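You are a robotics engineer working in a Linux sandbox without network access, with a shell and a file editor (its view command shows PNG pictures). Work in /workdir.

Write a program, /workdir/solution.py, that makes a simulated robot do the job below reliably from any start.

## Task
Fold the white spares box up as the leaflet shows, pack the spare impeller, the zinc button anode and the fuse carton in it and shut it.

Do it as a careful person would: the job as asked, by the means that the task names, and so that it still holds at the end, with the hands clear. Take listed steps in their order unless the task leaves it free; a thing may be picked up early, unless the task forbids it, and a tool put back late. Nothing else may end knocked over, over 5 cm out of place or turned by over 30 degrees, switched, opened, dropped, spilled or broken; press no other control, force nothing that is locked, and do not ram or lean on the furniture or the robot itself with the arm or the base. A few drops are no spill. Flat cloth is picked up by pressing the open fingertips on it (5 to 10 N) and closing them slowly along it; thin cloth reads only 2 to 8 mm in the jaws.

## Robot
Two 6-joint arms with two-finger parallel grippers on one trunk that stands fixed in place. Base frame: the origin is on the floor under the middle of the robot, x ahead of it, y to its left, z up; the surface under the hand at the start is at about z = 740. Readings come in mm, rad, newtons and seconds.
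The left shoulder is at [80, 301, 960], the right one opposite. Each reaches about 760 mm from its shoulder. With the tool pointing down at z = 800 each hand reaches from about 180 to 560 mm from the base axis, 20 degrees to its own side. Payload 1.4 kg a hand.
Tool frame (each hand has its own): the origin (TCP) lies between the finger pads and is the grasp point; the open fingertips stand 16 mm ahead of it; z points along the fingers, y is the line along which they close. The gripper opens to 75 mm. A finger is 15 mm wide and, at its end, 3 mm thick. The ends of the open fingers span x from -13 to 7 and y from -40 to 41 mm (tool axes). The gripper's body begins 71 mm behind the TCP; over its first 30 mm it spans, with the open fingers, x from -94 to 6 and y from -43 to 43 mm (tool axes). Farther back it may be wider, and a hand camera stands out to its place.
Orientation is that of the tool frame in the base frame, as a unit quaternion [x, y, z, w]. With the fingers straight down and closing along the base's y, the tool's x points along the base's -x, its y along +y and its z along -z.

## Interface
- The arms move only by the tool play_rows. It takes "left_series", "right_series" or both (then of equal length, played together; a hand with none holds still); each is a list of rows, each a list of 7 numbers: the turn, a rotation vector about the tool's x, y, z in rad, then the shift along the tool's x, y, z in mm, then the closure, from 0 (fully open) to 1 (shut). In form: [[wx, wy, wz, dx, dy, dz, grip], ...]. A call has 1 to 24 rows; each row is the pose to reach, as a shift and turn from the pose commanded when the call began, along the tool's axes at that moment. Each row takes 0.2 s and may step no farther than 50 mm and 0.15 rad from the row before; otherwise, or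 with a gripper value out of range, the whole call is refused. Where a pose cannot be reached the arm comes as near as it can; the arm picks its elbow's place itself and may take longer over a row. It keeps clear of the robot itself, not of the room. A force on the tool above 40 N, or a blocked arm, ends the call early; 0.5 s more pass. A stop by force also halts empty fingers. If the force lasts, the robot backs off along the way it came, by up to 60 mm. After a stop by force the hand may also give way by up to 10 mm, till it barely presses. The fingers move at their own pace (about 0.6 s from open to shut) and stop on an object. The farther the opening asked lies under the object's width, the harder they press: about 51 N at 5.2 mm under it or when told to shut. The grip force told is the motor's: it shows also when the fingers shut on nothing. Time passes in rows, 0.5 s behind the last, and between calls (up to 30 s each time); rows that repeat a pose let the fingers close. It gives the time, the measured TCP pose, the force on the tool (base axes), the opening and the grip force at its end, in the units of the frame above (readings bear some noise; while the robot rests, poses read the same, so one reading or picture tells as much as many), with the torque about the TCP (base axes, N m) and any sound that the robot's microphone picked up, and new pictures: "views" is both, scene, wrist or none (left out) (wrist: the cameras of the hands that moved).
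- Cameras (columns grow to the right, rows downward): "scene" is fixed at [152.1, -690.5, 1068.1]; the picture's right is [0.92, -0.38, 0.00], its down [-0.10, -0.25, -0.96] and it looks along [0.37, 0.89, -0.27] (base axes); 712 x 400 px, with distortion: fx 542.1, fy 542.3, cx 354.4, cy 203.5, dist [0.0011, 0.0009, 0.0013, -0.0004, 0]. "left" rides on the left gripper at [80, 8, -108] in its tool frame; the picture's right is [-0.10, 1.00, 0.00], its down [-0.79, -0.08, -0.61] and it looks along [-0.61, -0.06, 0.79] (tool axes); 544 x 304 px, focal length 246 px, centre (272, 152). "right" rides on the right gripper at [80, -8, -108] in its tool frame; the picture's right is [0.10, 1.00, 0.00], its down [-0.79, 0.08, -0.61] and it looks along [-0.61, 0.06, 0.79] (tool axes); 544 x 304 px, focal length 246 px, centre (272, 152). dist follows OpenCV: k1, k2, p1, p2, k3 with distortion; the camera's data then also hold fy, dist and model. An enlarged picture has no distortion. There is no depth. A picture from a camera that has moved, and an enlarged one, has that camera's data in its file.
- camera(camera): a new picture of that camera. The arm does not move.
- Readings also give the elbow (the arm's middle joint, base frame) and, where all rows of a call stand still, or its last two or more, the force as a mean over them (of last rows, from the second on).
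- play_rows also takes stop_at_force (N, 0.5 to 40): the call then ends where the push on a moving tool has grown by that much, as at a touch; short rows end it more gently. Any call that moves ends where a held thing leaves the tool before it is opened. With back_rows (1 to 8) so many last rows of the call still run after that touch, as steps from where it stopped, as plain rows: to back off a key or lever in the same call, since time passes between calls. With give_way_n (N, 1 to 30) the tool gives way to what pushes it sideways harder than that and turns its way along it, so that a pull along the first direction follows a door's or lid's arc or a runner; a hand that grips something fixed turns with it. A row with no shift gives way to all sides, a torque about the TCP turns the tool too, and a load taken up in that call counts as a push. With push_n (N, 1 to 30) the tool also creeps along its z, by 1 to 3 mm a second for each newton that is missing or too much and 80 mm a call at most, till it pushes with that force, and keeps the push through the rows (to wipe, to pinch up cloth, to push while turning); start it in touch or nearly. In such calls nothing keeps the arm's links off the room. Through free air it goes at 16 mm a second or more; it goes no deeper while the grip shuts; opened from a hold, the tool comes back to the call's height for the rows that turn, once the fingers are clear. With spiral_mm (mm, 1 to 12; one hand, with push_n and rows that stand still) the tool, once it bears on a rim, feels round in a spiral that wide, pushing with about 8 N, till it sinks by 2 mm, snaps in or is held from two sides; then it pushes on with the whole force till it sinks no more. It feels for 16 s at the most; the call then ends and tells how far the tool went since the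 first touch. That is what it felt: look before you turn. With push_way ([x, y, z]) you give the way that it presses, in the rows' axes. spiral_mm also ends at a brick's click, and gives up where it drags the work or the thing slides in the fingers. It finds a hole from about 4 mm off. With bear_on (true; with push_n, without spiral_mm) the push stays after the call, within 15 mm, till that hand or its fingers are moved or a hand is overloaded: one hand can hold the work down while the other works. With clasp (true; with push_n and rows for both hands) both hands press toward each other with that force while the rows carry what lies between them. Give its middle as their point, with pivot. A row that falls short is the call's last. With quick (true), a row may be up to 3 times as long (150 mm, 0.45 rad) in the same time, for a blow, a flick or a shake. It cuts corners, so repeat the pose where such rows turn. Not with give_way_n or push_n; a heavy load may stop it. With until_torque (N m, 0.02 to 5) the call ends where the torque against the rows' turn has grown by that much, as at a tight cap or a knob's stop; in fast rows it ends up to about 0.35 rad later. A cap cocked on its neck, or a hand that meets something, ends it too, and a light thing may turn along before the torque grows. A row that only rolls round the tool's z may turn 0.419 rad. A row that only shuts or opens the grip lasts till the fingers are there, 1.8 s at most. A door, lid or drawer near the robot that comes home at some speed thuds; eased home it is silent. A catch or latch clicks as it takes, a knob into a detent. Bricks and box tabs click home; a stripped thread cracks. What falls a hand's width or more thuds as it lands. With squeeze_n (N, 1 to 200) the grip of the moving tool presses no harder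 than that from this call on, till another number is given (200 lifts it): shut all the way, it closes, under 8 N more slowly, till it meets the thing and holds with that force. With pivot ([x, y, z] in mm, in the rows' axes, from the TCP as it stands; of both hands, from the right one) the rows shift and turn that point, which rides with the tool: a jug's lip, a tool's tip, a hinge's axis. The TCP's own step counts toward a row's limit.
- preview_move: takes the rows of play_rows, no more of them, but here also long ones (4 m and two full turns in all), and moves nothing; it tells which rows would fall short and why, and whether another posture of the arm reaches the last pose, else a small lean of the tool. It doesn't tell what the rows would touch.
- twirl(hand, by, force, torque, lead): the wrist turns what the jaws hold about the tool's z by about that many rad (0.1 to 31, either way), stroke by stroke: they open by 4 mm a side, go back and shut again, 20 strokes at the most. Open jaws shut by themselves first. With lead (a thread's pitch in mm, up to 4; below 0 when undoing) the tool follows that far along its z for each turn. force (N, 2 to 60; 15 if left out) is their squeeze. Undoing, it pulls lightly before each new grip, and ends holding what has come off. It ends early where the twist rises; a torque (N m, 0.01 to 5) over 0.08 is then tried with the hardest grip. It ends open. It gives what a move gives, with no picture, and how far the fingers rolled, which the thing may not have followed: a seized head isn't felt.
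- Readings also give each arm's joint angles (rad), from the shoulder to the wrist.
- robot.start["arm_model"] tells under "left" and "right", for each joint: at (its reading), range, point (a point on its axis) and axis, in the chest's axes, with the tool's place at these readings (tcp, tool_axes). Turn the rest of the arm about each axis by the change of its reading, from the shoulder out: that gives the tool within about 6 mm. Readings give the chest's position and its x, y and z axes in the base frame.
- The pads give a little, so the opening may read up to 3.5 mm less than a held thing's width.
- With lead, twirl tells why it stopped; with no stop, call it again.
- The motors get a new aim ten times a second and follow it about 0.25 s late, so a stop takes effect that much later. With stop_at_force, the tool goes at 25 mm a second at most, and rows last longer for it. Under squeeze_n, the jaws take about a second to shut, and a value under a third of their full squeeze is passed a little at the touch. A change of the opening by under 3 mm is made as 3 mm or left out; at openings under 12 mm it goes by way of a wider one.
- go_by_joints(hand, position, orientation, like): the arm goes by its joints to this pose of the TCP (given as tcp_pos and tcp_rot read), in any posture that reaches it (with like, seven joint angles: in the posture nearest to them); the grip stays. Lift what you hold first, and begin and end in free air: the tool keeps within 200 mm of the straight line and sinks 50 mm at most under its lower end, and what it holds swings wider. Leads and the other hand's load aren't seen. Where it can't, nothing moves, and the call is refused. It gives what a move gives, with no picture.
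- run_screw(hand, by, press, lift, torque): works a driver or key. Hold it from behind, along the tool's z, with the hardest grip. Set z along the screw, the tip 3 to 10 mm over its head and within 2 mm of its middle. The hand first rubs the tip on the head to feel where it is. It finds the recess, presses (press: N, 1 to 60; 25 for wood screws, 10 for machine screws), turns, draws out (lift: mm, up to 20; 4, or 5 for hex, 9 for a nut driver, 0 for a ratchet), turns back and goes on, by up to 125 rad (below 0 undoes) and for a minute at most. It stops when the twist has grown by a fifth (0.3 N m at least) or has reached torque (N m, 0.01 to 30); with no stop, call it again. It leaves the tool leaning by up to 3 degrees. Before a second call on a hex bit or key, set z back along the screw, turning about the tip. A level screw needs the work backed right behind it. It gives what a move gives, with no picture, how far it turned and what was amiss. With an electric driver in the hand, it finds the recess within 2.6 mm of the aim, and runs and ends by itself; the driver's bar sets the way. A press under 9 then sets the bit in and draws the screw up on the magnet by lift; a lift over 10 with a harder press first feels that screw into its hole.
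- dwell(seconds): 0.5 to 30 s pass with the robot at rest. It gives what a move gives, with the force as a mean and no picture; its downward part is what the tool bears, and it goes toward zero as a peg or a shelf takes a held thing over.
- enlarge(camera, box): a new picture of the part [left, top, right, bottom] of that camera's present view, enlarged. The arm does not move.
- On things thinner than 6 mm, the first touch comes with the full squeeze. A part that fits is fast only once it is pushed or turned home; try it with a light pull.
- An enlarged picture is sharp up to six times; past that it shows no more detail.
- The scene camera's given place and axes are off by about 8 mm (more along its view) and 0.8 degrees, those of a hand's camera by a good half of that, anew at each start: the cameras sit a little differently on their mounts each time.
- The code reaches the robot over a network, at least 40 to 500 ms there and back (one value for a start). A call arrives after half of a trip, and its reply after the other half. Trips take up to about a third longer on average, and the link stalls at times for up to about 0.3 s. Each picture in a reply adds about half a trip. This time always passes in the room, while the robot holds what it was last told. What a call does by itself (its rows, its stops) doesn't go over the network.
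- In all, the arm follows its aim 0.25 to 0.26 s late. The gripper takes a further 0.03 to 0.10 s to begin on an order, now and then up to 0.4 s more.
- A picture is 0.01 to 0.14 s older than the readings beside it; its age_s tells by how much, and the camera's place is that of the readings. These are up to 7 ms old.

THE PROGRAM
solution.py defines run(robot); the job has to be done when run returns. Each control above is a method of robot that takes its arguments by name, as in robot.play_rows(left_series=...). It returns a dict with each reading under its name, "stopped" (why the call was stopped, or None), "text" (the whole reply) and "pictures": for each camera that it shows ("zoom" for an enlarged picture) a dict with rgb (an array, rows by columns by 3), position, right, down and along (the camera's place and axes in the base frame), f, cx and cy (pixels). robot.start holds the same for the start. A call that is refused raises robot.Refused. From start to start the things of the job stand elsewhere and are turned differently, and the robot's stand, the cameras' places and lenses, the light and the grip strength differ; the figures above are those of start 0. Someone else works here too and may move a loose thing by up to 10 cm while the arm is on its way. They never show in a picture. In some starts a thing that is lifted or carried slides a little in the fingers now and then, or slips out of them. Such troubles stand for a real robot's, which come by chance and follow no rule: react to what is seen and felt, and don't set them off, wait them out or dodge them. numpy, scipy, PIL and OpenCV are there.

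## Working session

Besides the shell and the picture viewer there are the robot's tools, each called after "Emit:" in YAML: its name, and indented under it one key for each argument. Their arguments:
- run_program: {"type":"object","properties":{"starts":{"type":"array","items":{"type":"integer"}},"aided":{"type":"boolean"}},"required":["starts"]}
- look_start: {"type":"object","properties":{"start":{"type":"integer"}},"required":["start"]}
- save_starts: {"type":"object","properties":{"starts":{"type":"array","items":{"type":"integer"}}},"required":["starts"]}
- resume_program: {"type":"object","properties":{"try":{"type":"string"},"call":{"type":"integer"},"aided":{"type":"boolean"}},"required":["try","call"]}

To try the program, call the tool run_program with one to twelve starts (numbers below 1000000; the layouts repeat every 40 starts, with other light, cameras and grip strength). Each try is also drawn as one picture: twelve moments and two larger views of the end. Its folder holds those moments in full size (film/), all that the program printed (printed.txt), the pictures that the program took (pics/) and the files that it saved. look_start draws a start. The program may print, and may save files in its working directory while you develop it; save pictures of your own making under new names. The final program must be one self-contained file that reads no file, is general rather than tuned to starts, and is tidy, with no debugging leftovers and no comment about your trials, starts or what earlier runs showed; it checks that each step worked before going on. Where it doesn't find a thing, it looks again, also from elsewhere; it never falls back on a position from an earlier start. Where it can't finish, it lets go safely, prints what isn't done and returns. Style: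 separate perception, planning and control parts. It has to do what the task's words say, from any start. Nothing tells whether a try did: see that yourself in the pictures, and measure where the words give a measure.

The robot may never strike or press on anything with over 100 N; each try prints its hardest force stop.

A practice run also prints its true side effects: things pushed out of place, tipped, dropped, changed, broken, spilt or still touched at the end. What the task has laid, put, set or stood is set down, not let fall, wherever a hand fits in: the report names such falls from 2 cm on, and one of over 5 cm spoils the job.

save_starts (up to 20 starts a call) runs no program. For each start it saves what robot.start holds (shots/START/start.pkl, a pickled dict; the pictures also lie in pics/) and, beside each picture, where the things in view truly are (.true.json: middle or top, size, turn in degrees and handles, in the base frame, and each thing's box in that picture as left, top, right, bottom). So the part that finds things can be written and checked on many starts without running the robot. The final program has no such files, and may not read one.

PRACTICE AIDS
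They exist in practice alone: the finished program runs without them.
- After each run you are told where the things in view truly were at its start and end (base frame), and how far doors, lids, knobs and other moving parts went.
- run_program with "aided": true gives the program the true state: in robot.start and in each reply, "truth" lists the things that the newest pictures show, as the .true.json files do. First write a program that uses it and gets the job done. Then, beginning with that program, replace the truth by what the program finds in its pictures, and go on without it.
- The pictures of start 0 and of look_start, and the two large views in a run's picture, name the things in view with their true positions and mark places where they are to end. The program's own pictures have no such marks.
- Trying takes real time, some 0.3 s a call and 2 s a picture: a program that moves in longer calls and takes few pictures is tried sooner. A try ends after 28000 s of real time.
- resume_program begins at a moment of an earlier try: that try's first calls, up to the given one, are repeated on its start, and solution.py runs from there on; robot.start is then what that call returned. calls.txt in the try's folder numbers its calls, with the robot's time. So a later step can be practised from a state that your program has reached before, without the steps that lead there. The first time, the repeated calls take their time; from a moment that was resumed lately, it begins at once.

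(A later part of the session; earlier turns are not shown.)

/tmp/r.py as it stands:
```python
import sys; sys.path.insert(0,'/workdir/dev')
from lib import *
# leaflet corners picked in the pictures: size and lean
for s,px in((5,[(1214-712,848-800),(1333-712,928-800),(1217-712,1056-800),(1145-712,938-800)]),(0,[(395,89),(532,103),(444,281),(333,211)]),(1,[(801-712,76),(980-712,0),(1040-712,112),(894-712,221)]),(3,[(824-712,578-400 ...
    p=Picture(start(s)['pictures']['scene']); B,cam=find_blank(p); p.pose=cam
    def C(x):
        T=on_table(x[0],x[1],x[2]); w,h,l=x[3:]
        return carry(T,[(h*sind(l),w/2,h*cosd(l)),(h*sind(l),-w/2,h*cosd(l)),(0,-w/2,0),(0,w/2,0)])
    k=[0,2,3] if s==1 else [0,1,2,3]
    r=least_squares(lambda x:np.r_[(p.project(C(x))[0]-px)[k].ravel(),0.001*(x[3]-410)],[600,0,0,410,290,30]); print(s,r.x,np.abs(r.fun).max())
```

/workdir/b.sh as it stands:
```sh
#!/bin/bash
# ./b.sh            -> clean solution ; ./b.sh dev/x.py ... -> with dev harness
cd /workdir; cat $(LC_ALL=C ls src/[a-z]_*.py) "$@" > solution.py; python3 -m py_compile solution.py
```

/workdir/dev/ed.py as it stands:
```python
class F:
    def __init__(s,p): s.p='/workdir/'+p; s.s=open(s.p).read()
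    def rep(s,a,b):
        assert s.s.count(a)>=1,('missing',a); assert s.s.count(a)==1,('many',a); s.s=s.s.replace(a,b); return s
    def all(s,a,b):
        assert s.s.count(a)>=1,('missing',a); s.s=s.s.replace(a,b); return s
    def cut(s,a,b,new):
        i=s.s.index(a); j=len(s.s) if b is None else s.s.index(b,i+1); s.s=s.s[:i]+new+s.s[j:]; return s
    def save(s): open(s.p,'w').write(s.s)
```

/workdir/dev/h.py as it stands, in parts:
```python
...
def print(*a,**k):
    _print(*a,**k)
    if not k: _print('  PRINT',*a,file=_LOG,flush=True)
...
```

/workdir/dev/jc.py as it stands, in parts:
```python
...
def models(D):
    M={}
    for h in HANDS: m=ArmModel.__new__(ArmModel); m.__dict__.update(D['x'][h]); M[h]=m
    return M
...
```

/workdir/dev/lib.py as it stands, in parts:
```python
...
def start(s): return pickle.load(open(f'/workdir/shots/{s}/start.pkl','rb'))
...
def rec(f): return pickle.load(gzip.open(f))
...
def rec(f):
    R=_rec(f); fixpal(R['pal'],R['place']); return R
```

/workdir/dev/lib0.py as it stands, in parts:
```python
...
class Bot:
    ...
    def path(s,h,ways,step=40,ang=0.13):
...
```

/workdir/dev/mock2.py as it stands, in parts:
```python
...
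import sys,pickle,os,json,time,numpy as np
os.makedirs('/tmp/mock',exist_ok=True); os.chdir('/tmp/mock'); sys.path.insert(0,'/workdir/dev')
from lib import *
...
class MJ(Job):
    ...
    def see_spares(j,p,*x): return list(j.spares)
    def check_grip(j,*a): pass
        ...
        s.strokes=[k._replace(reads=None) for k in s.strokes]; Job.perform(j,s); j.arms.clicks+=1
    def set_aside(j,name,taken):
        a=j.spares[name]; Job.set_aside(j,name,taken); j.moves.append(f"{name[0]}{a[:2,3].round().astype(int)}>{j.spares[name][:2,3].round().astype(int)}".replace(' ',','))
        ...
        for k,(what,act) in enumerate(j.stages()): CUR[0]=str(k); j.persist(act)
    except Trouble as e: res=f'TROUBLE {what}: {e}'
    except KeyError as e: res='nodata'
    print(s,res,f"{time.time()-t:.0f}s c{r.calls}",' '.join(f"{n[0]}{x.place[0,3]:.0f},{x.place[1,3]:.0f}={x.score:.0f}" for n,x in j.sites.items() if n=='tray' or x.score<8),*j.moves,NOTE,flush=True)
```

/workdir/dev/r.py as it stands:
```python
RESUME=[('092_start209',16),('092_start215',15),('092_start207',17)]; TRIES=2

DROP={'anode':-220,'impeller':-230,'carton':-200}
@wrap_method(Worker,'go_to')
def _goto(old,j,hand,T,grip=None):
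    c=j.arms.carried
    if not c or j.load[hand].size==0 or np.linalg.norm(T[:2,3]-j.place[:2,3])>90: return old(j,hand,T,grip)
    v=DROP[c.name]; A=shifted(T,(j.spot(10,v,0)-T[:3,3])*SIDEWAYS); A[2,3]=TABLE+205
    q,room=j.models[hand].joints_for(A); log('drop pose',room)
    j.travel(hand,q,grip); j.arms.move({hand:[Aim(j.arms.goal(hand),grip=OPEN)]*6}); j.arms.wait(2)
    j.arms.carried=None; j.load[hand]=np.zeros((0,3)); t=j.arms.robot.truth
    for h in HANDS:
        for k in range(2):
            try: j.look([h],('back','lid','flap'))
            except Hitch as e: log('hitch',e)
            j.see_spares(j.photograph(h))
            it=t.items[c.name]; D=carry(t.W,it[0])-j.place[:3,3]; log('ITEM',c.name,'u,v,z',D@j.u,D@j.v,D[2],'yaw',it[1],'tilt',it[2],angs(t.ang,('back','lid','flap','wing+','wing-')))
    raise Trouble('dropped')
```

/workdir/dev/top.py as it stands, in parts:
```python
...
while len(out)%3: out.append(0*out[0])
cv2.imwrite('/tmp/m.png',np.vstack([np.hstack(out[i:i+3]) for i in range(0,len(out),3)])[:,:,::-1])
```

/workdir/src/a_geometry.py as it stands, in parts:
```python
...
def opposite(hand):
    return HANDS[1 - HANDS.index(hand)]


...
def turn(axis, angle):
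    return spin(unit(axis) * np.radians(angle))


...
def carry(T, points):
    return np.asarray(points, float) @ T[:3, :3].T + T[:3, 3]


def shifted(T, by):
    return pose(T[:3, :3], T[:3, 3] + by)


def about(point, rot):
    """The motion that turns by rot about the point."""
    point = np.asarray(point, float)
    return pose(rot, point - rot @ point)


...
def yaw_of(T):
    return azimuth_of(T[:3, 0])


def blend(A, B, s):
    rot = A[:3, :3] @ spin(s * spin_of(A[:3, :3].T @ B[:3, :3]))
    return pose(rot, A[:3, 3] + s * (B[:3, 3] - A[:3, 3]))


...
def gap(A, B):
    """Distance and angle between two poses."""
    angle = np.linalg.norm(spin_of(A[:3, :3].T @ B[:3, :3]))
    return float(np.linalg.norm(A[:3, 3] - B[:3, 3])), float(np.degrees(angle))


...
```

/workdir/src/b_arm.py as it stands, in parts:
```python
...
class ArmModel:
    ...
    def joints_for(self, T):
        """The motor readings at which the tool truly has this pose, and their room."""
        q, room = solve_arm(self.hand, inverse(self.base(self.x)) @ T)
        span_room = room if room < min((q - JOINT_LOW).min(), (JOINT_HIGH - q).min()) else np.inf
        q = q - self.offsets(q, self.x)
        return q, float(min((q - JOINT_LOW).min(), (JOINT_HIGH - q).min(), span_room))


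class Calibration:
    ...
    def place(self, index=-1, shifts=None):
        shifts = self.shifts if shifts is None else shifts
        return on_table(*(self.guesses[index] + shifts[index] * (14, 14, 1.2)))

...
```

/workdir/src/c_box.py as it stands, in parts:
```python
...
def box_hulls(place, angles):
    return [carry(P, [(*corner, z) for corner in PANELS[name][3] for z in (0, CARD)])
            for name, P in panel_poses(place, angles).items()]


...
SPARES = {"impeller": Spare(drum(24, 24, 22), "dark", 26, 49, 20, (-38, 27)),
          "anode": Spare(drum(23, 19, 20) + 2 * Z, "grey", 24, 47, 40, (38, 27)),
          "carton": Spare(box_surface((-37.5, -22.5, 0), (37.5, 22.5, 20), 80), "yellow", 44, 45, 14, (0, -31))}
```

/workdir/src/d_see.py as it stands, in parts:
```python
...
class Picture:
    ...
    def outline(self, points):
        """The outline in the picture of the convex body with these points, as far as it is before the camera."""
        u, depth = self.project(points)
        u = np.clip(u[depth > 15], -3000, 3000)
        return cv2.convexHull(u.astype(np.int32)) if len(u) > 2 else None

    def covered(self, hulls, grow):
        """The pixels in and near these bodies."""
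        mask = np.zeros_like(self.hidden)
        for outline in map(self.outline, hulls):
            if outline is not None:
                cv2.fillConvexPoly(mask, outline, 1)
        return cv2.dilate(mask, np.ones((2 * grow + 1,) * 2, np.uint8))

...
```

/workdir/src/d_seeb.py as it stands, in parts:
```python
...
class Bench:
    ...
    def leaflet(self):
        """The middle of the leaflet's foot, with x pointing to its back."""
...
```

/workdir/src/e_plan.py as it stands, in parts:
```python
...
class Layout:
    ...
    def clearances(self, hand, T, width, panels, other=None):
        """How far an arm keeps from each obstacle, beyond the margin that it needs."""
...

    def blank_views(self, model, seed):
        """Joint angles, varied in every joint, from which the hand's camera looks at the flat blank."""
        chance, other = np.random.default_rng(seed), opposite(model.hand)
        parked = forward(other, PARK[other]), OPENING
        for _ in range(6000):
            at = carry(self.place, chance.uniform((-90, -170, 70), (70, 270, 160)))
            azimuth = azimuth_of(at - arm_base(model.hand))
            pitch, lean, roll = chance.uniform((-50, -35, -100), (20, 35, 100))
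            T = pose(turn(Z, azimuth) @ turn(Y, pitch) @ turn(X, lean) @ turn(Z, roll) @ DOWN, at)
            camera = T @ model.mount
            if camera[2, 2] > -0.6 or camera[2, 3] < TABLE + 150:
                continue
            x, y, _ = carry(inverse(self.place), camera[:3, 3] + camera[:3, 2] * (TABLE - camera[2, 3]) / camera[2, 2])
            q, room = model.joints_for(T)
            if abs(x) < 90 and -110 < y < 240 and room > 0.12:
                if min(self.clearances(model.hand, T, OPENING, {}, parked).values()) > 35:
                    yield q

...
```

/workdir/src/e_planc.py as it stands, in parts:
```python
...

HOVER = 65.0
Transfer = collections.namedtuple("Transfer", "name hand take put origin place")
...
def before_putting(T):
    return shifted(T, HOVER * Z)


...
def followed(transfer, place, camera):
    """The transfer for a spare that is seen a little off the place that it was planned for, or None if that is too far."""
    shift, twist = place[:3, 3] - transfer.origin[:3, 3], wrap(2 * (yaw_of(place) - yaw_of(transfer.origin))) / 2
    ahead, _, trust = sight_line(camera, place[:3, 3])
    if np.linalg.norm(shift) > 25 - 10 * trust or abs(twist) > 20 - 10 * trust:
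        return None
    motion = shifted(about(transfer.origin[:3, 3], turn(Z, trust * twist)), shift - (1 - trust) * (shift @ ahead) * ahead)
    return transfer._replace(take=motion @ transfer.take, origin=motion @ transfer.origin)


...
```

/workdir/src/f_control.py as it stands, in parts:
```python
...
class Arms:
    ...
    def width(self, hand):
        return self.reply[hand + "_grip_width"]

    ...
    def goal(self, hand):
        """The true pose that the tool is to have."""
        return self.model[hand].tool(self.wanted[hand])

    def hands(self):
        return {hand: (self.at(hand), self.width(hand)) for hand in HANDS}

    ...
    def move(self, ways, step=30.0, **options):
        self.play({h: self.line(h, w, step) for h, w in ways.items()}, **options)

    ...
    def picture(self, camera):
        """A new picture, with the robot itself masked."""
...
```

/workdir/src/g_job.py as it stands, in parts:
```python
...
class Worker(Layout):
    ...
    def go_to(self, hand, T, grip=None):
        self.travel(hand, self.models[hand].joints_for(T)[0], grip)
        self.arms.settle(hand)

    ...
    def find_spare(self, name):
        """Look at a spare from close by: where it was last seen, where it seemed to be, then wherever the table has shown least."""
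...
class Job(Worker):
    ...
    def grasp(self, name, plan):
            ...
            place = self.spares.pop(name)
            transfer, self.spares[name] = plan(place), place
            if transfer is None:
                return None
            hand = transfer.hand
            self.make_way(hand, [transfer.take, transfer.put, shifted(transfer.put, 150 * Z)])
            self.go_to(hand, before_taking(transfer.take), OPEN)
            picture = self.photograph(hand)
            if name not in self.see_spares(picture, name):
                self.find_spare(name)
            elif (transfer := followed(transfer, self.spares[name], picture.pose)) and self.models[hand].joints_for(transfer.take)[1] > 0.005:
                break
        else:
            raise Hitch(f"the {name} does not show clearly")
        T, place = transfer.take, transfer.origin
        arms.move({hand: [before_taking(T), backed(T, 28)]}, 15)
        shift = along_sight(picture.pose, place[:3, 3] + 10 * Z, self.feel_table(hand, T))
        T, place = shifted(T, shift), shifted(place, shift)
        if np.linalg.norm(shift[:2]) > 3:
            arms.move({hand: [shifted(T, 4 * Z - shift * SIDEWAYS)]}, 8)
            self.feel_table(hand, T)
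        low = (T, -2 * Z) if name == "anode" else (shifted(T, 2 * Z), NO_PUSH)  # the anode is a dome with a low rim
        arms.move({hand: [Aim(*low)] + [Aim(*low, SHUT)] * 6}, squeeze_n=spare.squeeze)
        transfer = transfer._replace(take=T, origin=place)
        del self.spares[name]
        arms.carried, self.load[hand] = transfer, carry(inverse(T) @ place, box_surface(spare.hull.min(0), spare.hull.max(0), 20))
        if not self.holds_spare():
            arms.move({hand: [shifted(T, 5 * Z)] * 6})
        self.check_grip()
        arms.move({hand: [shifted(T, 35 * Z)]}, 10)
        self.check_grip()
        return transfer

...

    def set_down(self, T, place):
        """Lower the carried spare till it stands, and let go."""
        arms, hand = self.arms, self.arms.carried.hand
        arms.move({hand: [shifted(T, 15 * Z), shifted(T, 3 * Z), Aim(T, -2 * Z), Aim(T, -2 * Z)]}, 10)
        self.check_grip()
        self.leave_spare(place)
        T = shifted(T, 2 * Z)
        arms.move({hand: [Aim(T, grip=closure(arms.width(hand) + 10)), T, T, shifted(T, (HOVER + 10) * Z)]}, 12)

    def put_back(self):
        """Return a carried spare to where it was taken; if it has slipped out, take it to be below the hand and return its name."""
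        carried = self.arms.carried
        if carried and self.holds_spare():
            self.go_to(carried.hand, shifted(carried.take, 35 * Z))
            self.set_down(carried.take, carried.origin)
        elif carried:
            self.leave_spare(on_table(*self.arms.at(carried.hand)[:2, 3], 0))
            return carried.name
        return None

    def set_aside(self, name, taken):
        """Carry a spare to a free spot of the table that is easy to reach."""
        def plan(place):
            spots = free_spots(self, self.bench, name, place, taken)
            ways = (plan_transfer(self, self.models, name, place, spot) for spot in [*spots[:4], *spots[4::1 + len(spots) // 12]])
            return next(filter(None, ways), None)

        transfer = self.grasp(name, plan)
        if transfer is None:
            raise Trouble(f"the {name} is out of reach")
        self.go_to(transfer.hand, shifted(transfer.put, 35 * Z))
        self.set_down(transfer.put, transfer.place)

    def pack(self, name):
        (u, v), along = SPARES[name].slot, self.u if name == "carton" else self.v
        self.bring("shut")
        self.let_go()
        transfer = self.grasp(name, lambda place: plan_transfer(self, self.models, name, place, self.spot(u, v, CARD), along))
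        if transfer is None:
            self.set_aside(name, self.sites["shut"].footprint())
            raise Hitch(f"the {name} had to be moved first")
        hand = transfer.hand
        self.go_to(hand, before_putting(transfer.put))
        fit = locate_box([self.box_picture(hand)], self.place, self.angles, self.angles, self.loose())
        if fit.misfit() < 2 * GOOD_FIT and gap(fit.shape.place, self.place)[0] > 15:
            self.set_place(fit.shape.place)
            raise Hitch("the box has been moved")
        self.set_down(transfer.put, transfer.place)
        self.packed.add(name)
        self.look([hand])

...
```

Emit:
resume_program:
  try: "092_start215"
  call: 385
  aided: true

```text
start 215: the program ran to its end; ended at 1477 s after 84 calls; force stops 0; side effects: spares impeller was dropped, not set down; picture: runs/095_start215/film.png
truly, at the start (base frame, mm): white spares box middle [313.0, 9.0, 741.0], turned -2.0 degrees; spare impeller middle [251.0, 411.0, 751.0], turned 81.0 degrees; white spares box inside top [313.0, 11.0, 743.0], turned -2.0 degrees; zinc button anode middle [447.0, 291.0, 750.0], turned 150.0 degrees; fuse carton middle [347.0, -368.0, 750.0], turned 78.0 degrees; white spares box front wall middle [309.0, -94.0, 741.0], turned to -0.0 degrees (shut 90.0, open 0.0); white spares box wall top middle [308.0, -124.0, 741.0], turned to -0.0 degrees (shut 90.0, open 0.0); white spares box left front ear middle [186.0, -88.0, 741.0], turned to -0.0 degrees (shut 90.0, open 0.0); white spares box back wall middle [317.0, 112.0, 741.0], turned to -0.0 degrees (shut 90.0, open 0.0); white spares box inner wall middle [307.0, -153.0, 741.0], turned to -0.0 degrees (shut 90.0, open 0.0); white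 spares box lid middle [321.0, 210.0, 741.0], turned to 0.0 degrees (shut 90.0, open 0.0); white spares box left side middle [190.0, 14.0, 741.0], turned to 0.0 degrees (shut 90.0, open 0.0); white spares box left lid wing middle [209.0, 218.0, 741.0], turned to 0.0 degrees (shut 90.0, open 0.0); white spares box left back ear middle [194.0, 116.0, 741.0], turned to 0.0 degrees (shut 90.0, open 0.0); white spares box right front ear middle [432.0, -98.0, 741.0], turned to -0.0 degrees (shut 90.0, open 0.0); white spares box right lid wing middle [433.0, 209.0, 741.0], turned to 0.0 degrees (shut 90.0, open 0.0)
truly, at the end (base frame, mm): white spares box middle [336.0, -153.0, 764.0], turned -32.0 degrees; spare impeller middle [471.0, 54.0, 767.0], turned -23.0 degrees; white spares box inside top [337.0, -152.0, 765.0], turned -32.0 degrees; zinc button anode middle [505.0, 379.0, 750.0], turned 112.0 degrees; fuse carton middle [347.0, -368.0, 750.0], turned 78.0 degrees; white spares box left side middle [257.0, -96.0, 790.0], turned to 89.2 degrees (shut 90.0, open 0.0); white spares box left back ear middle [321.0, -50.0, 771.0], turned to 86.3 degrees (shut 90.0, open 0.0); white spares box wall top middle [305.0, -202.0, 835.0], turned to 87.8 degrees (shut 90.0, open 0.0); white spares box inner wall middle [304.0, -205.0, 809.0], turned to 91.4 degrees (shut 90.0, open 0.0); white spares box front wall middle [300.0, -211.0, 810.0], turned to 89.5 degrees (shut 90.0, open 0.0); white spares box back wall middle [389.0, -68.0, 743.0], turned to 11.6 degrees (shut 90.0, open 0.0); white spares box left lid wing middle [365.0, 67.0, 762.0], turned to 89.0 degrees (shut 90.0, open 0.0); white spares box right back ear middle [435.0, -122.0, 771.0], turned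 to 85.9 degrees (shut 90.0, open 0.0); white spares box right side middle [422.0, -199.0, 790.0], turned to 89.2 degrees (shut 90.0, open 0.0); white spares box lid middle [441.0, 15.0, 741.0], turned to 3.4 degrees (shut 90.0, open 0.0); white spares box right lid wing middle [521.0, -31.0, 762.0], turned to 89.2 degrees (shut 90.0, open 0.0)
truly, parts that move: white spares box front wall turns from 90 (shut) to 0 (open) degrees: -0 at the start, -0 to 90.3 on the way, 89.5 at the end; white spares box wall top turns from 90 (shut) to 0 (open) degrees: -0 at the start, -0 to 89 on the way, 87.8 at the end; white spares box left front ear turns from 90 (shut) to 0 (open) degrees: -0 at the start, -0 to 89.6 on the way, 89.6 at the end; white spares box back wall turns from 90 (shut) to 0 (open) degrees: -0 at the start, -0 to 23.2 on the way, 11.6 at the end; white spares box inner wall turns from 90 (shut) to 0 (open) degrees: -0 at the start, -0 to 91.6 on the way, 91.4 at the end; white spares box lid turns from 90 (shut) to 0 (open) degrees: 0 at the start, 0 to 14.1 on the way, 3.4 at the end; white spares box left side turns from 90 (shut) to 0 (open) degrees: 0 at the start, 0 to 89.2 on the way, 89.2 at the end; white spares box left lid wing turns from 90 (shut) to 0 (open) degrees: 0 at the start, 0 to 89 on the way, 89 at the end
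A try failed, as the impeller had to be moved first
FAILED pack the impeller 469 Trouble('dropped')
```

Emit:
resume_program:
  try: "092_start207"
  call: 455
  aided: true

```text
start 207: the program ran to its end; ended at 1590 s after 49 calls; force stops 0; side effects: spares fuses was dropped, not set down; fuse carton was let fall 17 cm into its place; picture: runs/096_start207/film.png
truly, at the start (base frame, mm): white spares box middle [331.0, 147.0, 741.0], turned 172.0 degrees; spare impeller middle [236.0, 454.0, 751.0], turned -159.0 degrees; white spares box inside top [330.0, 145.0, 743.0], turned 172.0 degrees; zinc button anode middle [420.0, 381.0, 750.0], turned -71.0 degrees; fuse carton middle [283.0, -278.0, 750.0], turned -17.0 degrees; white spares box lid middle [303.0, -53.0, 741.0], turned to 0.0 degrees (shut 90.0, open 0.0); white spares box back wall middle [316.0, 44.0, 741.0], turned to -0.0 degrees (shut 90.0, open 0.0); white spares box right lid wing middle [191.0, -40.0, 741.0], turned to 0.0 degrees (shut 90.0, open 0.0); white spares box right back ear middle [195.0, 62.0, 741.0], turned to 0.0 degrees (shut 90.0, open 0.0); white spares box lid flap middle [290.0, -145.0, 741.0], turned to 0.0 degrees (shut 90.0, open 0.0); white spares box left lid wing middle [414.0, -71.0, 741.0], turned to 0.0 degrees (shut 90.0, open 0.0); white spares box left back ear middle [438.0, 28.0, 741.0], turned to 0.0 degrees (shut 90.0, open 0.0); white spares box right front ear middle [223.0, 265.0, 741.0], turned to -0.0 degrees (shut 90.0, open 0.0); white spares box right side middle [209.0, 164.0, 741.0], turned to 0.0 degrees (shut 90.0, open 0.0); white spares box inner wall middle [353.0, 308.0, 741.0], turned to -0.0 degrees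 (shut 90.0, open 0.0); white spares box wall top middle [349.0, 279.0, 741.0], turned to -0.0 degrees (shut 90.0, open 0.0)
truly, at the end (base frame, mm): white spares box middle [380.0, 74.0, 741.0], turned 169.0 degrees; spare impeller middle [343.0, 110.0, 754.0], turned 132.0 degrees; white spares box inside top [380.0, 72.0, 743.0], turned 169.0 degrees; zinc button anode middle [421.0, 100.0, 753.0], turned 175.0 degrees; fuse carton middle [354.0, -134.0, 753.0], turned -9.0 degrees; white spares box right back ear middle [299.0, 14.0, 768.0], turned to 87.1 degrees (shut 90.0, open 0.0); white spares box right side middle [285.0, 93.0, 768.0], turned to 89.3 degrees (shut 90.0, open 0.0); white spares box back wall middle [360.0, -27.0, 742.0], turned to 0.1 degrees (shut 90.0, open 0.0); white spares box wall top middle [395.0, 146.0, 795.0], turned to 87.7 degrees (shut 90.0, open 0.0); white spares box right lid wing middle [250.0, -109.0, 762.0], turned to 90.0 degrees (shut 90.0, open 0.0); white spares box inner wall middle [394.0, 142.0, 769.0], turned to 91.5 degrees (shut 90.0, open 0.0); white spares box front wall middle [395.0, 149.0, 768.0], turned to 89.5 degrees (shut 90.0, open 0.0); white spares box left back ear middle [432.0, -13.0, 768.0], turned to 86.5 degrees (shut 90.0, open 0.0); white spares box lid middle [341.0, -123.0, 742.0], turned to -0.1 degrees (shut 90.0, open 0.0); white spares box left side middle [475.0, 55.0, 768.0], turned to 89.2 degrees (shut 90.0, open 0.0); white spares box left lid wing middle [430.0, -145.0, 762.0], turned to 90.0 degrees (shut 90.0, open 0.0)
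truly, parts that move: white spares box lid turns from 90 (shut) to 0 (open) degrees: 0 at the start, -0.3 to 13.5 on the way, -0.1 at the end; white spares box back wall turns from 90 (shut) to 0 (open) degrees: -0 at the start, -1.2 to 40.4 on the way, 0.1 at the end; white spares box right lid wing turns from 90 (shut) to 0 (open) degrees: 0 at the start, 0 to 150.6 on the way, 90 at the end; white spares box right back ear turns from 90 (shut) to 0 (open) degrees: 0 at the start, -29.8 to 146.3 on the way, 87.1 at the end; white spares box lid flap turns from 90 (shut) to 0 (open) degrees: 0 at the start, -18.8 to 123.9 on the way, 73 at the end; white spares box left lid wing turns from 90 (shut) to 0 (open) degrees: 0 at the start, -0.1 to 150.6 on the way, 90 at the end; white spares box left back ear turns from 90 (shut) to 0 (open) degrees: 0 at the start, -27.6 to 145.3 on the way, 86.5 at the end; white spares box right front ear turns from 90 (shut) to 0 (open) degrees: -0 at the start, -31 to 145.4 on the way, 89.6 at the end
FAILED pack the carton 504 Trouble('dropped')
```

```bash
cd /workdir && grep -A16 "drop pose" runs/095_start215/log.txt | cut -c1-200;  grep -A14 "drop pose" runs/096_start207/log.txt | cut -c1-200; ls runs/095_start215/pics | tail -12 | tr '\n' ' '; cat > /tmp/a.py <<'E'
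import sys; sys.path.insert(0,'/workdir/dev')
from lib import *
ims=[]
for r in ('093_start209','095_start215','096_start207'):
    fs=sorted(glob.glob(f'runs/{r}/spare*.gz'))[-4:]
    for f in fs[0],fs[-1]:
        R=rec(f); im=R['pic'].rgb[:,:,::-1].copy(); cv2.putText(im,r[-3:]+' '+f[-11:-7],(5,20),0,.7,(0,255,0),2); ims.append(im)
cv2.imwrite('/tmp/m.png',np.vstack([np.hstack(ims[i:i+2]) for i in range(0,len(ims),2)]))
E
python3 /tmp/a.py
```

```text
drop pose 0.2927306721740004
  look 438 l4 (407,-120,-2.4) mis 3.48 d0.4 b=19 lid=19 flap=79 [31s] err(6.5,-17.4,4.3) b:19/20 lid:19/8 flap:79/72 w+:77/89 w-:93/89 tilt28
hitch the box is not to be made out
  spares 439 l
ITEM impeller u,v,z 15.445301016985338 -244.91675836788605 27.0 yaw 2.0 tilt 90 b=20 lid=8 flap=72 w+=89 w-=89
  look 447 l4 (401,-116,-4.5) mis 3.75 d0.4 b=19 lid=19 flap=78 [32s] err(0.9,-14.3,2.2) b:19/20 lid:19/8 flap:78/72 w+:77/89 tilt28
hitch the box is not to be made out
  spares 448 l
ITEM impeller u,v,z 12.900588811449058 -244.3565846265088 27.0 yaw 2.0 tilt 90 b=20 lid=8 flap=72 w+=89 w-=89
  look 457 r4 (406,-113,-3.4) mis 3.58 d0.4 b=6 lid=30 flap=77 [32s] err(40.7,71.3,28.7) b:6/10 lid:30/4 flap:77/72 bE+:80/86 w+:83/89 w-:95/89 tilt10
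hitch the box is not to be made out
  spares 458 r
ITEM impeller u,v,z 50.03665766870553 -172.34330536615917 34.0 yaw -15.0 tilt 93 b=10 lid=4 flap=72 w+=89 w-=89
  look 468 r4 (354,-167,-16.3) mis 3.31 d0.4 b=14 lid=25 flap=77 [31s] err(25.2,-4.8,15.8) b:14/12 lid:25/3 flap:77/72 w-:95/89 tilt15
hitch the box is not to be made out
  spares 469 r
ITEM impeller u,v,z 64.50989484279151 -257.0066685014393 27.0 yaw -23.0 tilt 90 b=12 lid=3 flap=72 w+=89 w-=89
drop pose 0.45759230505213244
  look 478 l4 (379,76,167.6) mis 2.79 d0.4 b=18 lid=15 flap=81 [27s] err(-1.5,-0.3,-1.4) b:18/0 lid:15/-0 flap:81/73 w+:94/90 w-:102/90
  spares 479 l
ITEM carton u,v,z 18.387635506618995 -209.01708059450323 13.0 yaw -9.0 tilt 0 b=0 lid=-0 flap=73 w+=90 w-=90
  look 487 l4 (378,71,163.9) mis 2.84 d0.4 b=14 lid=7 flap=92 [27s] err(-0.9,5.2,-5.0) b:14/0 lid:7/-0 flap:92/73 w+:100/90 w-:111/90
  spares 488 l
ITEM carton u,v,z 31.884399313952514 -201.88755745569088 13.0 yaw -9.0 tilt 0 b=0 lid=-0 flap=73 w+=90 w-=90
  look 499 r4 (376,78,167.2) mis 2.48 d0.4 b=2 lid=16 flap=94 [26s] err(1.9,-1.7,-1.7) b:2/0 lid:16/-0 flap:94/73 w+:99/90 w-:123/90
  spares 500 r
ITEM carton u,v,z 23.077040250236518 -210.14682512376135 13.0 yaw -9.0 tilt 0 b=0 lid=-0 flap=73 w+=90 w-=90
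  look 503 r1 (375,78,168.2) mis 1.20 d0.9 b=2 lid=7 flap=100 [3s] err(2.7,-1.4,-0.8) b:2/0 lid:7/-0 w+:106/90
  spares 504 r
ITEM carton u,v,z 20.430744595042274 -210.17959983225526 13.0 yaw -9.0 tilt 0 b=0 lid=-0 flap=73 w+=90 w-=90
  PRINT FAILED pack the carton 504 Trouble('dropped')
FAILED pack the carton ,TRIES)
518_right.json 518_right.png 520_right.json 520_right.png 523_right.json 523_right.png 526_right.json 526_right.png 529_right.json 529_right.png 530_right.json 530_right.png 
```

View /tmp/m.png

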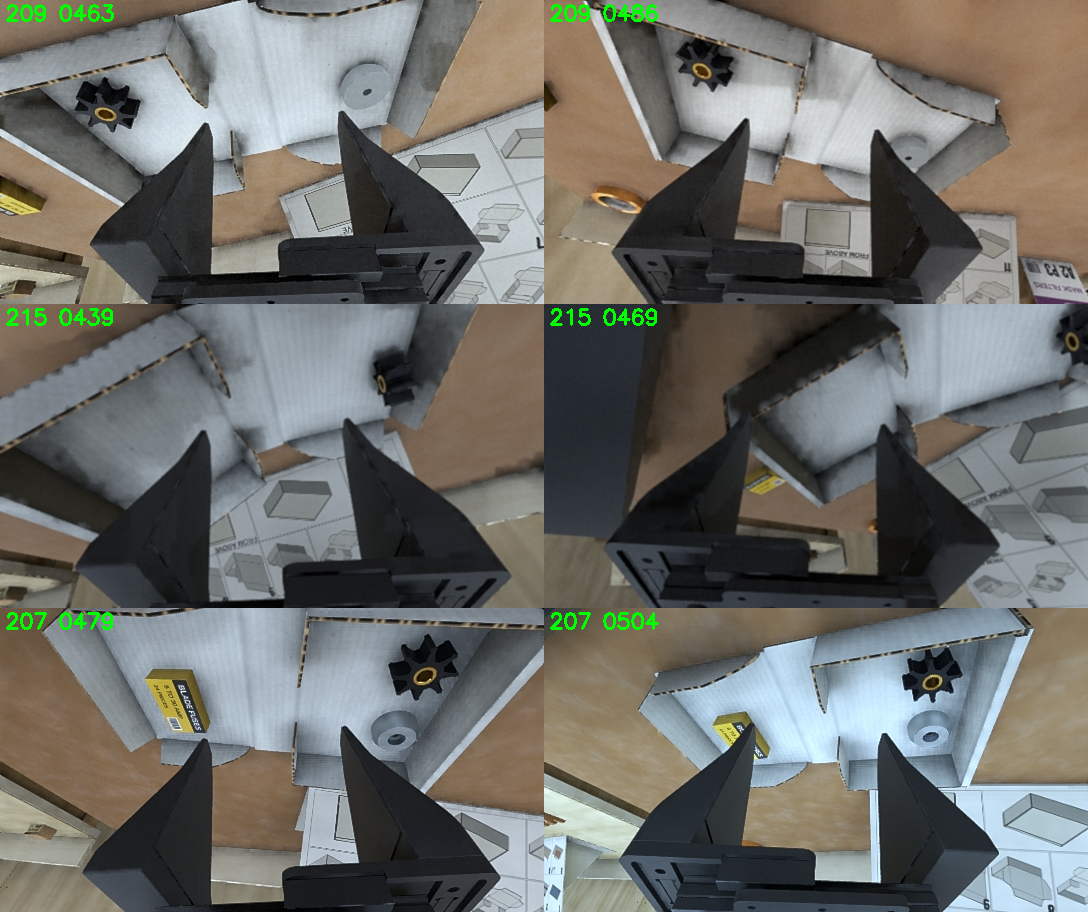

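```bash
cd /workdir; cat > /tmp/a.py <<'E'
import sys; sys.path.insert(0,'/workdir/dev')
from lib import *
ims=[]
for f in ('0421','0438','0440','0445'):
    R=rec(f'runs/092_start217/spare{f}.pkl.gz'); p=R['pic']; im=p.rgb[:,:,::-1].copy(); cv2.putText(im,f,(5,20),0,.7,(0,255,0),2)
    m=p.blind|p.covered(box_hulls(R['place'],R['angles']),3)
    cv2.drawContours(im,cv2.findContours(m.astype(np.uint8),cv2.RETR_LIST,cv2.CHAIN_APPROX_NONE)[0],-1,(255,0,0),1)
    cv2.polylines(im,[p.outline(carry(R['spares']['anode'],SPARES['anode'].hull))],True,(0,0,255),1); print(R['true']['anode']); ims.append(im)
cv2.imwrite('/tmp/m.png',np.vstack([np.hstack(ims[i:i+2]) for i in range(0,len(ims),2)]))
E
python3 /tmp/a.py
```

```text
(array([318.26, 498.2 , 750.  ]), 63.0, 0)
(array([445.16, 238.63, 750.  ]), -112.0, 180)
(array([445.16, 238.63, 750.  ]), -112.0, 180)
(array([445.16, 238.63, 750.  ]), -112.0, 180)
```

View /tmp/m.png

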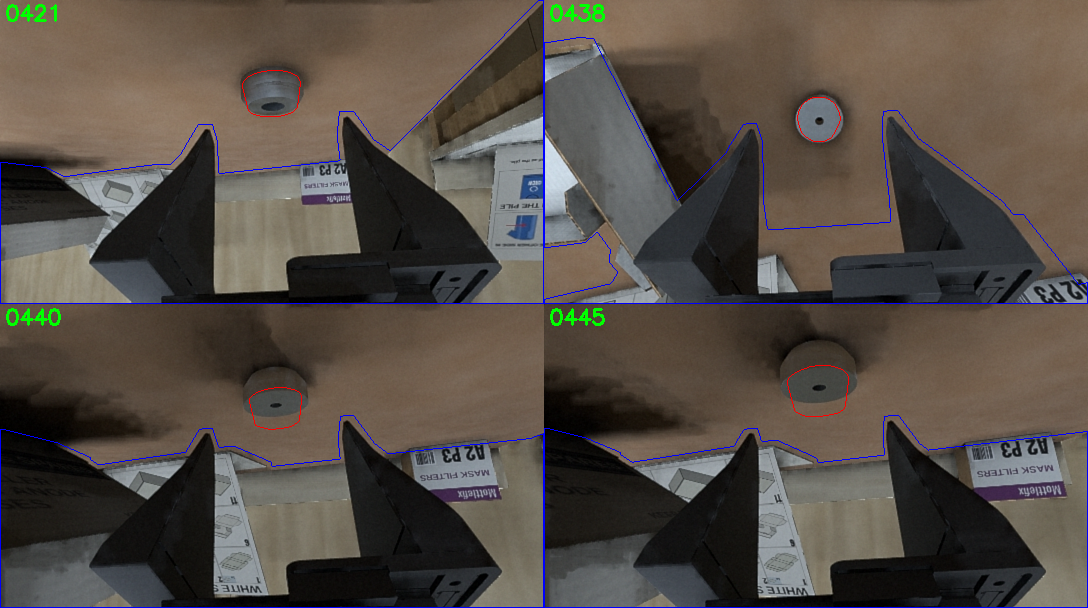

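```bash
cd /workdir && python3 - <<'E'
import sys; sys.path.insert(0,'dev')
from ed import F
F('src/g_job.py').rep('''            if name not in self.see_spares(picture, name):
                self.find_spare(name)
            elif (transfer := followed(transfer, self.spares[name], picture.pose)) and self.models[hand].joints_for(transfer.take)[1] > 0.005:
                break
''','''            transfer = name in self.see_spares(picture, name) and followed(transfer, self.spares[name], picture.pose)
            if not transfer:
                self.find_spare(name)
            elif self.models[hand].joints_for(transfer.take)[1] > 0.005:
                break
            else:
                self.spares[name] = transfer.origin
''').rep('''    def set_down(self, T, place):''','''    def carry_to(self, T):
        """Take the carried spare to this pose, keeping it low over the table for as long as there is room."""
        arms, hand = self.arms, self.arms.carried.hand
        way = self.level_way(self.models[hand], arms.goal(hand), T, arms.width(hand), arms.hands()[opposite(hand)])
        if way:
            arms.move({hand: way})
        self.go_to(hand, T)

    def set_down(self, T, place):''').rep("self.go_to(carried.hand, shifted(carried.take, 35 * Z))","self.carry_to(shifted(carried.take, LIFT * Z))").rep("self.go_to(transfer.hand, shifted(transfer.put, 35 * Z))","self.carry_to(shifted(transfer.put, LIFT * Z))").rep("self.go_to(hand, before_putting(transfer.put))","self.carry_to(before_putting(transfer.put))").rep("arms.move({hand: [shifted(T, 35 * Z)]}, 10)\n        self.check_grip()","arms.move({hand: [shifted(T, LIFT * Z)]}, 10)\n        self.check_grip()").save()
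F('src/e_planc.py').rep("HOVER = 65.0","HOVER, LIFT = 65.0, 35.0").rep('''    if np.linalg.norm(shift) > 25 - 10 * trust or abs(twist) > 20 - 10 * trust:
        return None
    motion = shifted(about(transfer.origin[:3, 3], turn(Z, trust * twist)), shift - (1 - trust) * (shift @ ahead) * ahead)
''','''    sure = shift - (1 - trust) * (shift @ ahead) * ahead
    if np.linalg.norm(sure) > 15 or np.linalg.norm(shift) > 35 or abs(twist) > 20 - 10 * trust:
        return None
    motion = shifted(about(transfer.origin[:3, 3], turn(Z, trust * twist)), sure)
''').save()
F('src/e_plan.py').rep('''    def blank_views(self''','''    def level_way(self, model, start, goal, width, other):
        """Poses at the height of the start and straight toward the goal, as far as they have room."""
        panels, end = self.panels(), shifted(goal, (start[2, 3] - goal[2, 3]) * Z)

        def has_room(T):
            return model.joints_for(T)[1] > 0.02 and min(self.clearances(model.hand, T, width, panels, other).values()) > 8

        poses = (blend(start, end, s) for s in np.linspace(0, 1, 2 + int(gap(start, end)[0] / 29))[1:])
        return list(itertools.takewhile(has_room, poses))

    def blank_views(self''').save()
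E
cat >> dev/mock2.py <<'E'
E
python3 - <<'E'
import re
s=open('/workdir/dev/mock2.py').read()
s=s.replace("    def set_aside(j,name,taken):","""    def level_way(j,m,a,b,*x):
        w=Job.level_way(j,m,a,b,*x); j.moves.append(f"L{gap(a,w[-1])[0] if w else 0:.0f}/{gap(a,b)[0]:.0f}"); return w
    def set_aside(j,name,taken):""")
open('/workdir/dev/mock2.py','w').write(s)
E
(python3 dev/mock2.py 17 8 33 29 > /tmp/o1 &  python3 dev/mock2.py 21 23 7 15 > /tmp/o2; wait; cat /tmp/o1 /tmp/o2 | sed "s/'[0-9]*:arm': -[0-9]*,* *//g")
```

```text
17 ok 21s c249 t400,-20=24 L157/157 a[323,343]>[300,500] L170/538 L86/635 L110/303 {}
8 ok 24s c261 t400,-20=24 L53/264 a[499,273]>[400,520] L167/530 L307/643 L259/433 {}
33 ok 21s c250 t400,40=24 L121/121 c[,398,-371]>[,520,-380] L258/375 L171/400 L172/461 {}
A try failed, as the carton had to be moved first
29 ok 26s c301 t376,8=22 L478/478 i[310,,36]>[,400,-440] L296/296 a[572,-13]>[560,280] L197/312 L83/418 L0/137 c[,,56,-462]>[,,60,-600] L29/634 {'18:beam': -24}
21 ok 25s c262 t418,-20=18 L89/89 a[415,491]>[420,580] L224/590 L362/698 L139/334 {}
23 ok 20s c239 t400,20=24 L137/277 L53/292 L141/481 {}
7 ok 22s c264 t366,58=8 w382,198=5 L72/72 a[420,381]>[460,440] L232/232 c[,283,-278]>[,500,-360] L144/261 L106/241 L167/528 {}
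15 TROUBLE pack the anode: the anode is out of reach 23s c186 t356,-6=-2 w444,-42=-2 L99/99 a[447,291]>[360,240] L28/415 {}
```

```bash
cd /workdir && python3 - <<'E'
s=open('/workdir/dev/mock2.py').read()
s=s.replace("""j.moves.append(f"L{gap(a,w[-1])[0] if w else 0:.0f}/{gap(a,b)[0]:.0f}"); return w""","""e=shifted(b,(a[2,3]-b[2,3])*Z); n=2+int(gap(a,e)[0]/29); T=blend(a,e,min(1,(len(w)+1)/(n-1))); c=j.clearances(m.hand,T,x[0],j.panels(),x[1]); c['joint']=400*m.joints_for(T)[1]; k=min(c,key=c.get)
        j.moves.append(f"L{gap(a,w[-1])[0] if w else 0:.0f}/{gap(a,b)[0]:.0f}:{k}"); return w""")
s=s.replace("    except KeyError as e","    except KeyError as e").replace("except Trouble as e: res=f'TROUBLE {what}: {e}'","except Trouble as e: res=f'TROUBLE {what}: {e}'; print(j.leaflet[:2,3],yaw_of(j.leaflet),{n:(x.place[:2,3],yaw_of(x.place)) for n,x in j.sites.items()},{n:p[:2,3] for n,p in j.spares.items()})")
open('/workdir/dev/mock2.py','w').write(s)
E
(python3 dev/mock2.py 17 8 23 > /tmp/o1 &  python3 dev/mock2.py 21 33 15 > /tmp/o2; wait; cat /tmp/o1 /tmp/o2 | sed "s/'[0-9]*:arm': -[0-9]*,* *//g"); grep leaflet runs/092_start215/log.txt
```

```text
17 ok 22s c249 t400,-20=24 L157/157:table a[323,343]>[300,500] L170/538:flap L86/635:joint L110/303:front {}
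8 ok 25s c261 t400,-20=24 L53/264:spares a[499,273]>[400,520] L167/530:flap L307/643:flap L259/433:top {}
23 ok 22s c239 t400,20=24 L137/277:front L53/292:top L141/481:flap {}
21 ok 25s c262 t418,-20=18 L89/89:table a[415,491]>[420,580] L224/590:flap L362/698:flap L139/334:front {}
33 ok 23s c250 t400,40=24 L121/121:table c[,398,-371]>[,520,-380] L258/375:front L171/400:top L172/461:flap {}
[740. 215.] -70.0 {'tray': (array([356.,  -6.]), 2.4000000000000004), 'lid': (array([386.,  40.]), 0.0), 'wing-': (array([444., -42.]), 6.000000000000001), 'wing+': (array([368.,  38.]), 28.0), 'flap': (array([386.,  40.]), 6.000000000000001), 'shut': (array([386.,  40.]), 6.000000000000001)} {'carton': array([ 347., -368.]), 'impeller': array([351.03,   9.18]), 'anode': array([360., 240.])}
15 TROUBLE pack the anode: the anode is out of reach 26s c186 t356,-6=-2 w444,-42=-2 L99/99:lid a[447,291]>[360,240] L28/415:flap {}
  leaflet (575,-55,6.0) table 0.0 [ 159.5 -606.5] [799.5 693.5] tray (380,-20,2.4)=22 | lid (344,-0,0.0)=24 | wing- (448,-192,-1.6)=22 | wing+ (428,-180,18.0)=24 | flap (428,-140,-6.0)=24 | shut (400,-120,-6.0)=24
```

```bash
cd /workdir && echo "TRIES=4" > dev/r.py; ./b.sh dev/h.py dev/r.py
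```

```text
(no output)
```

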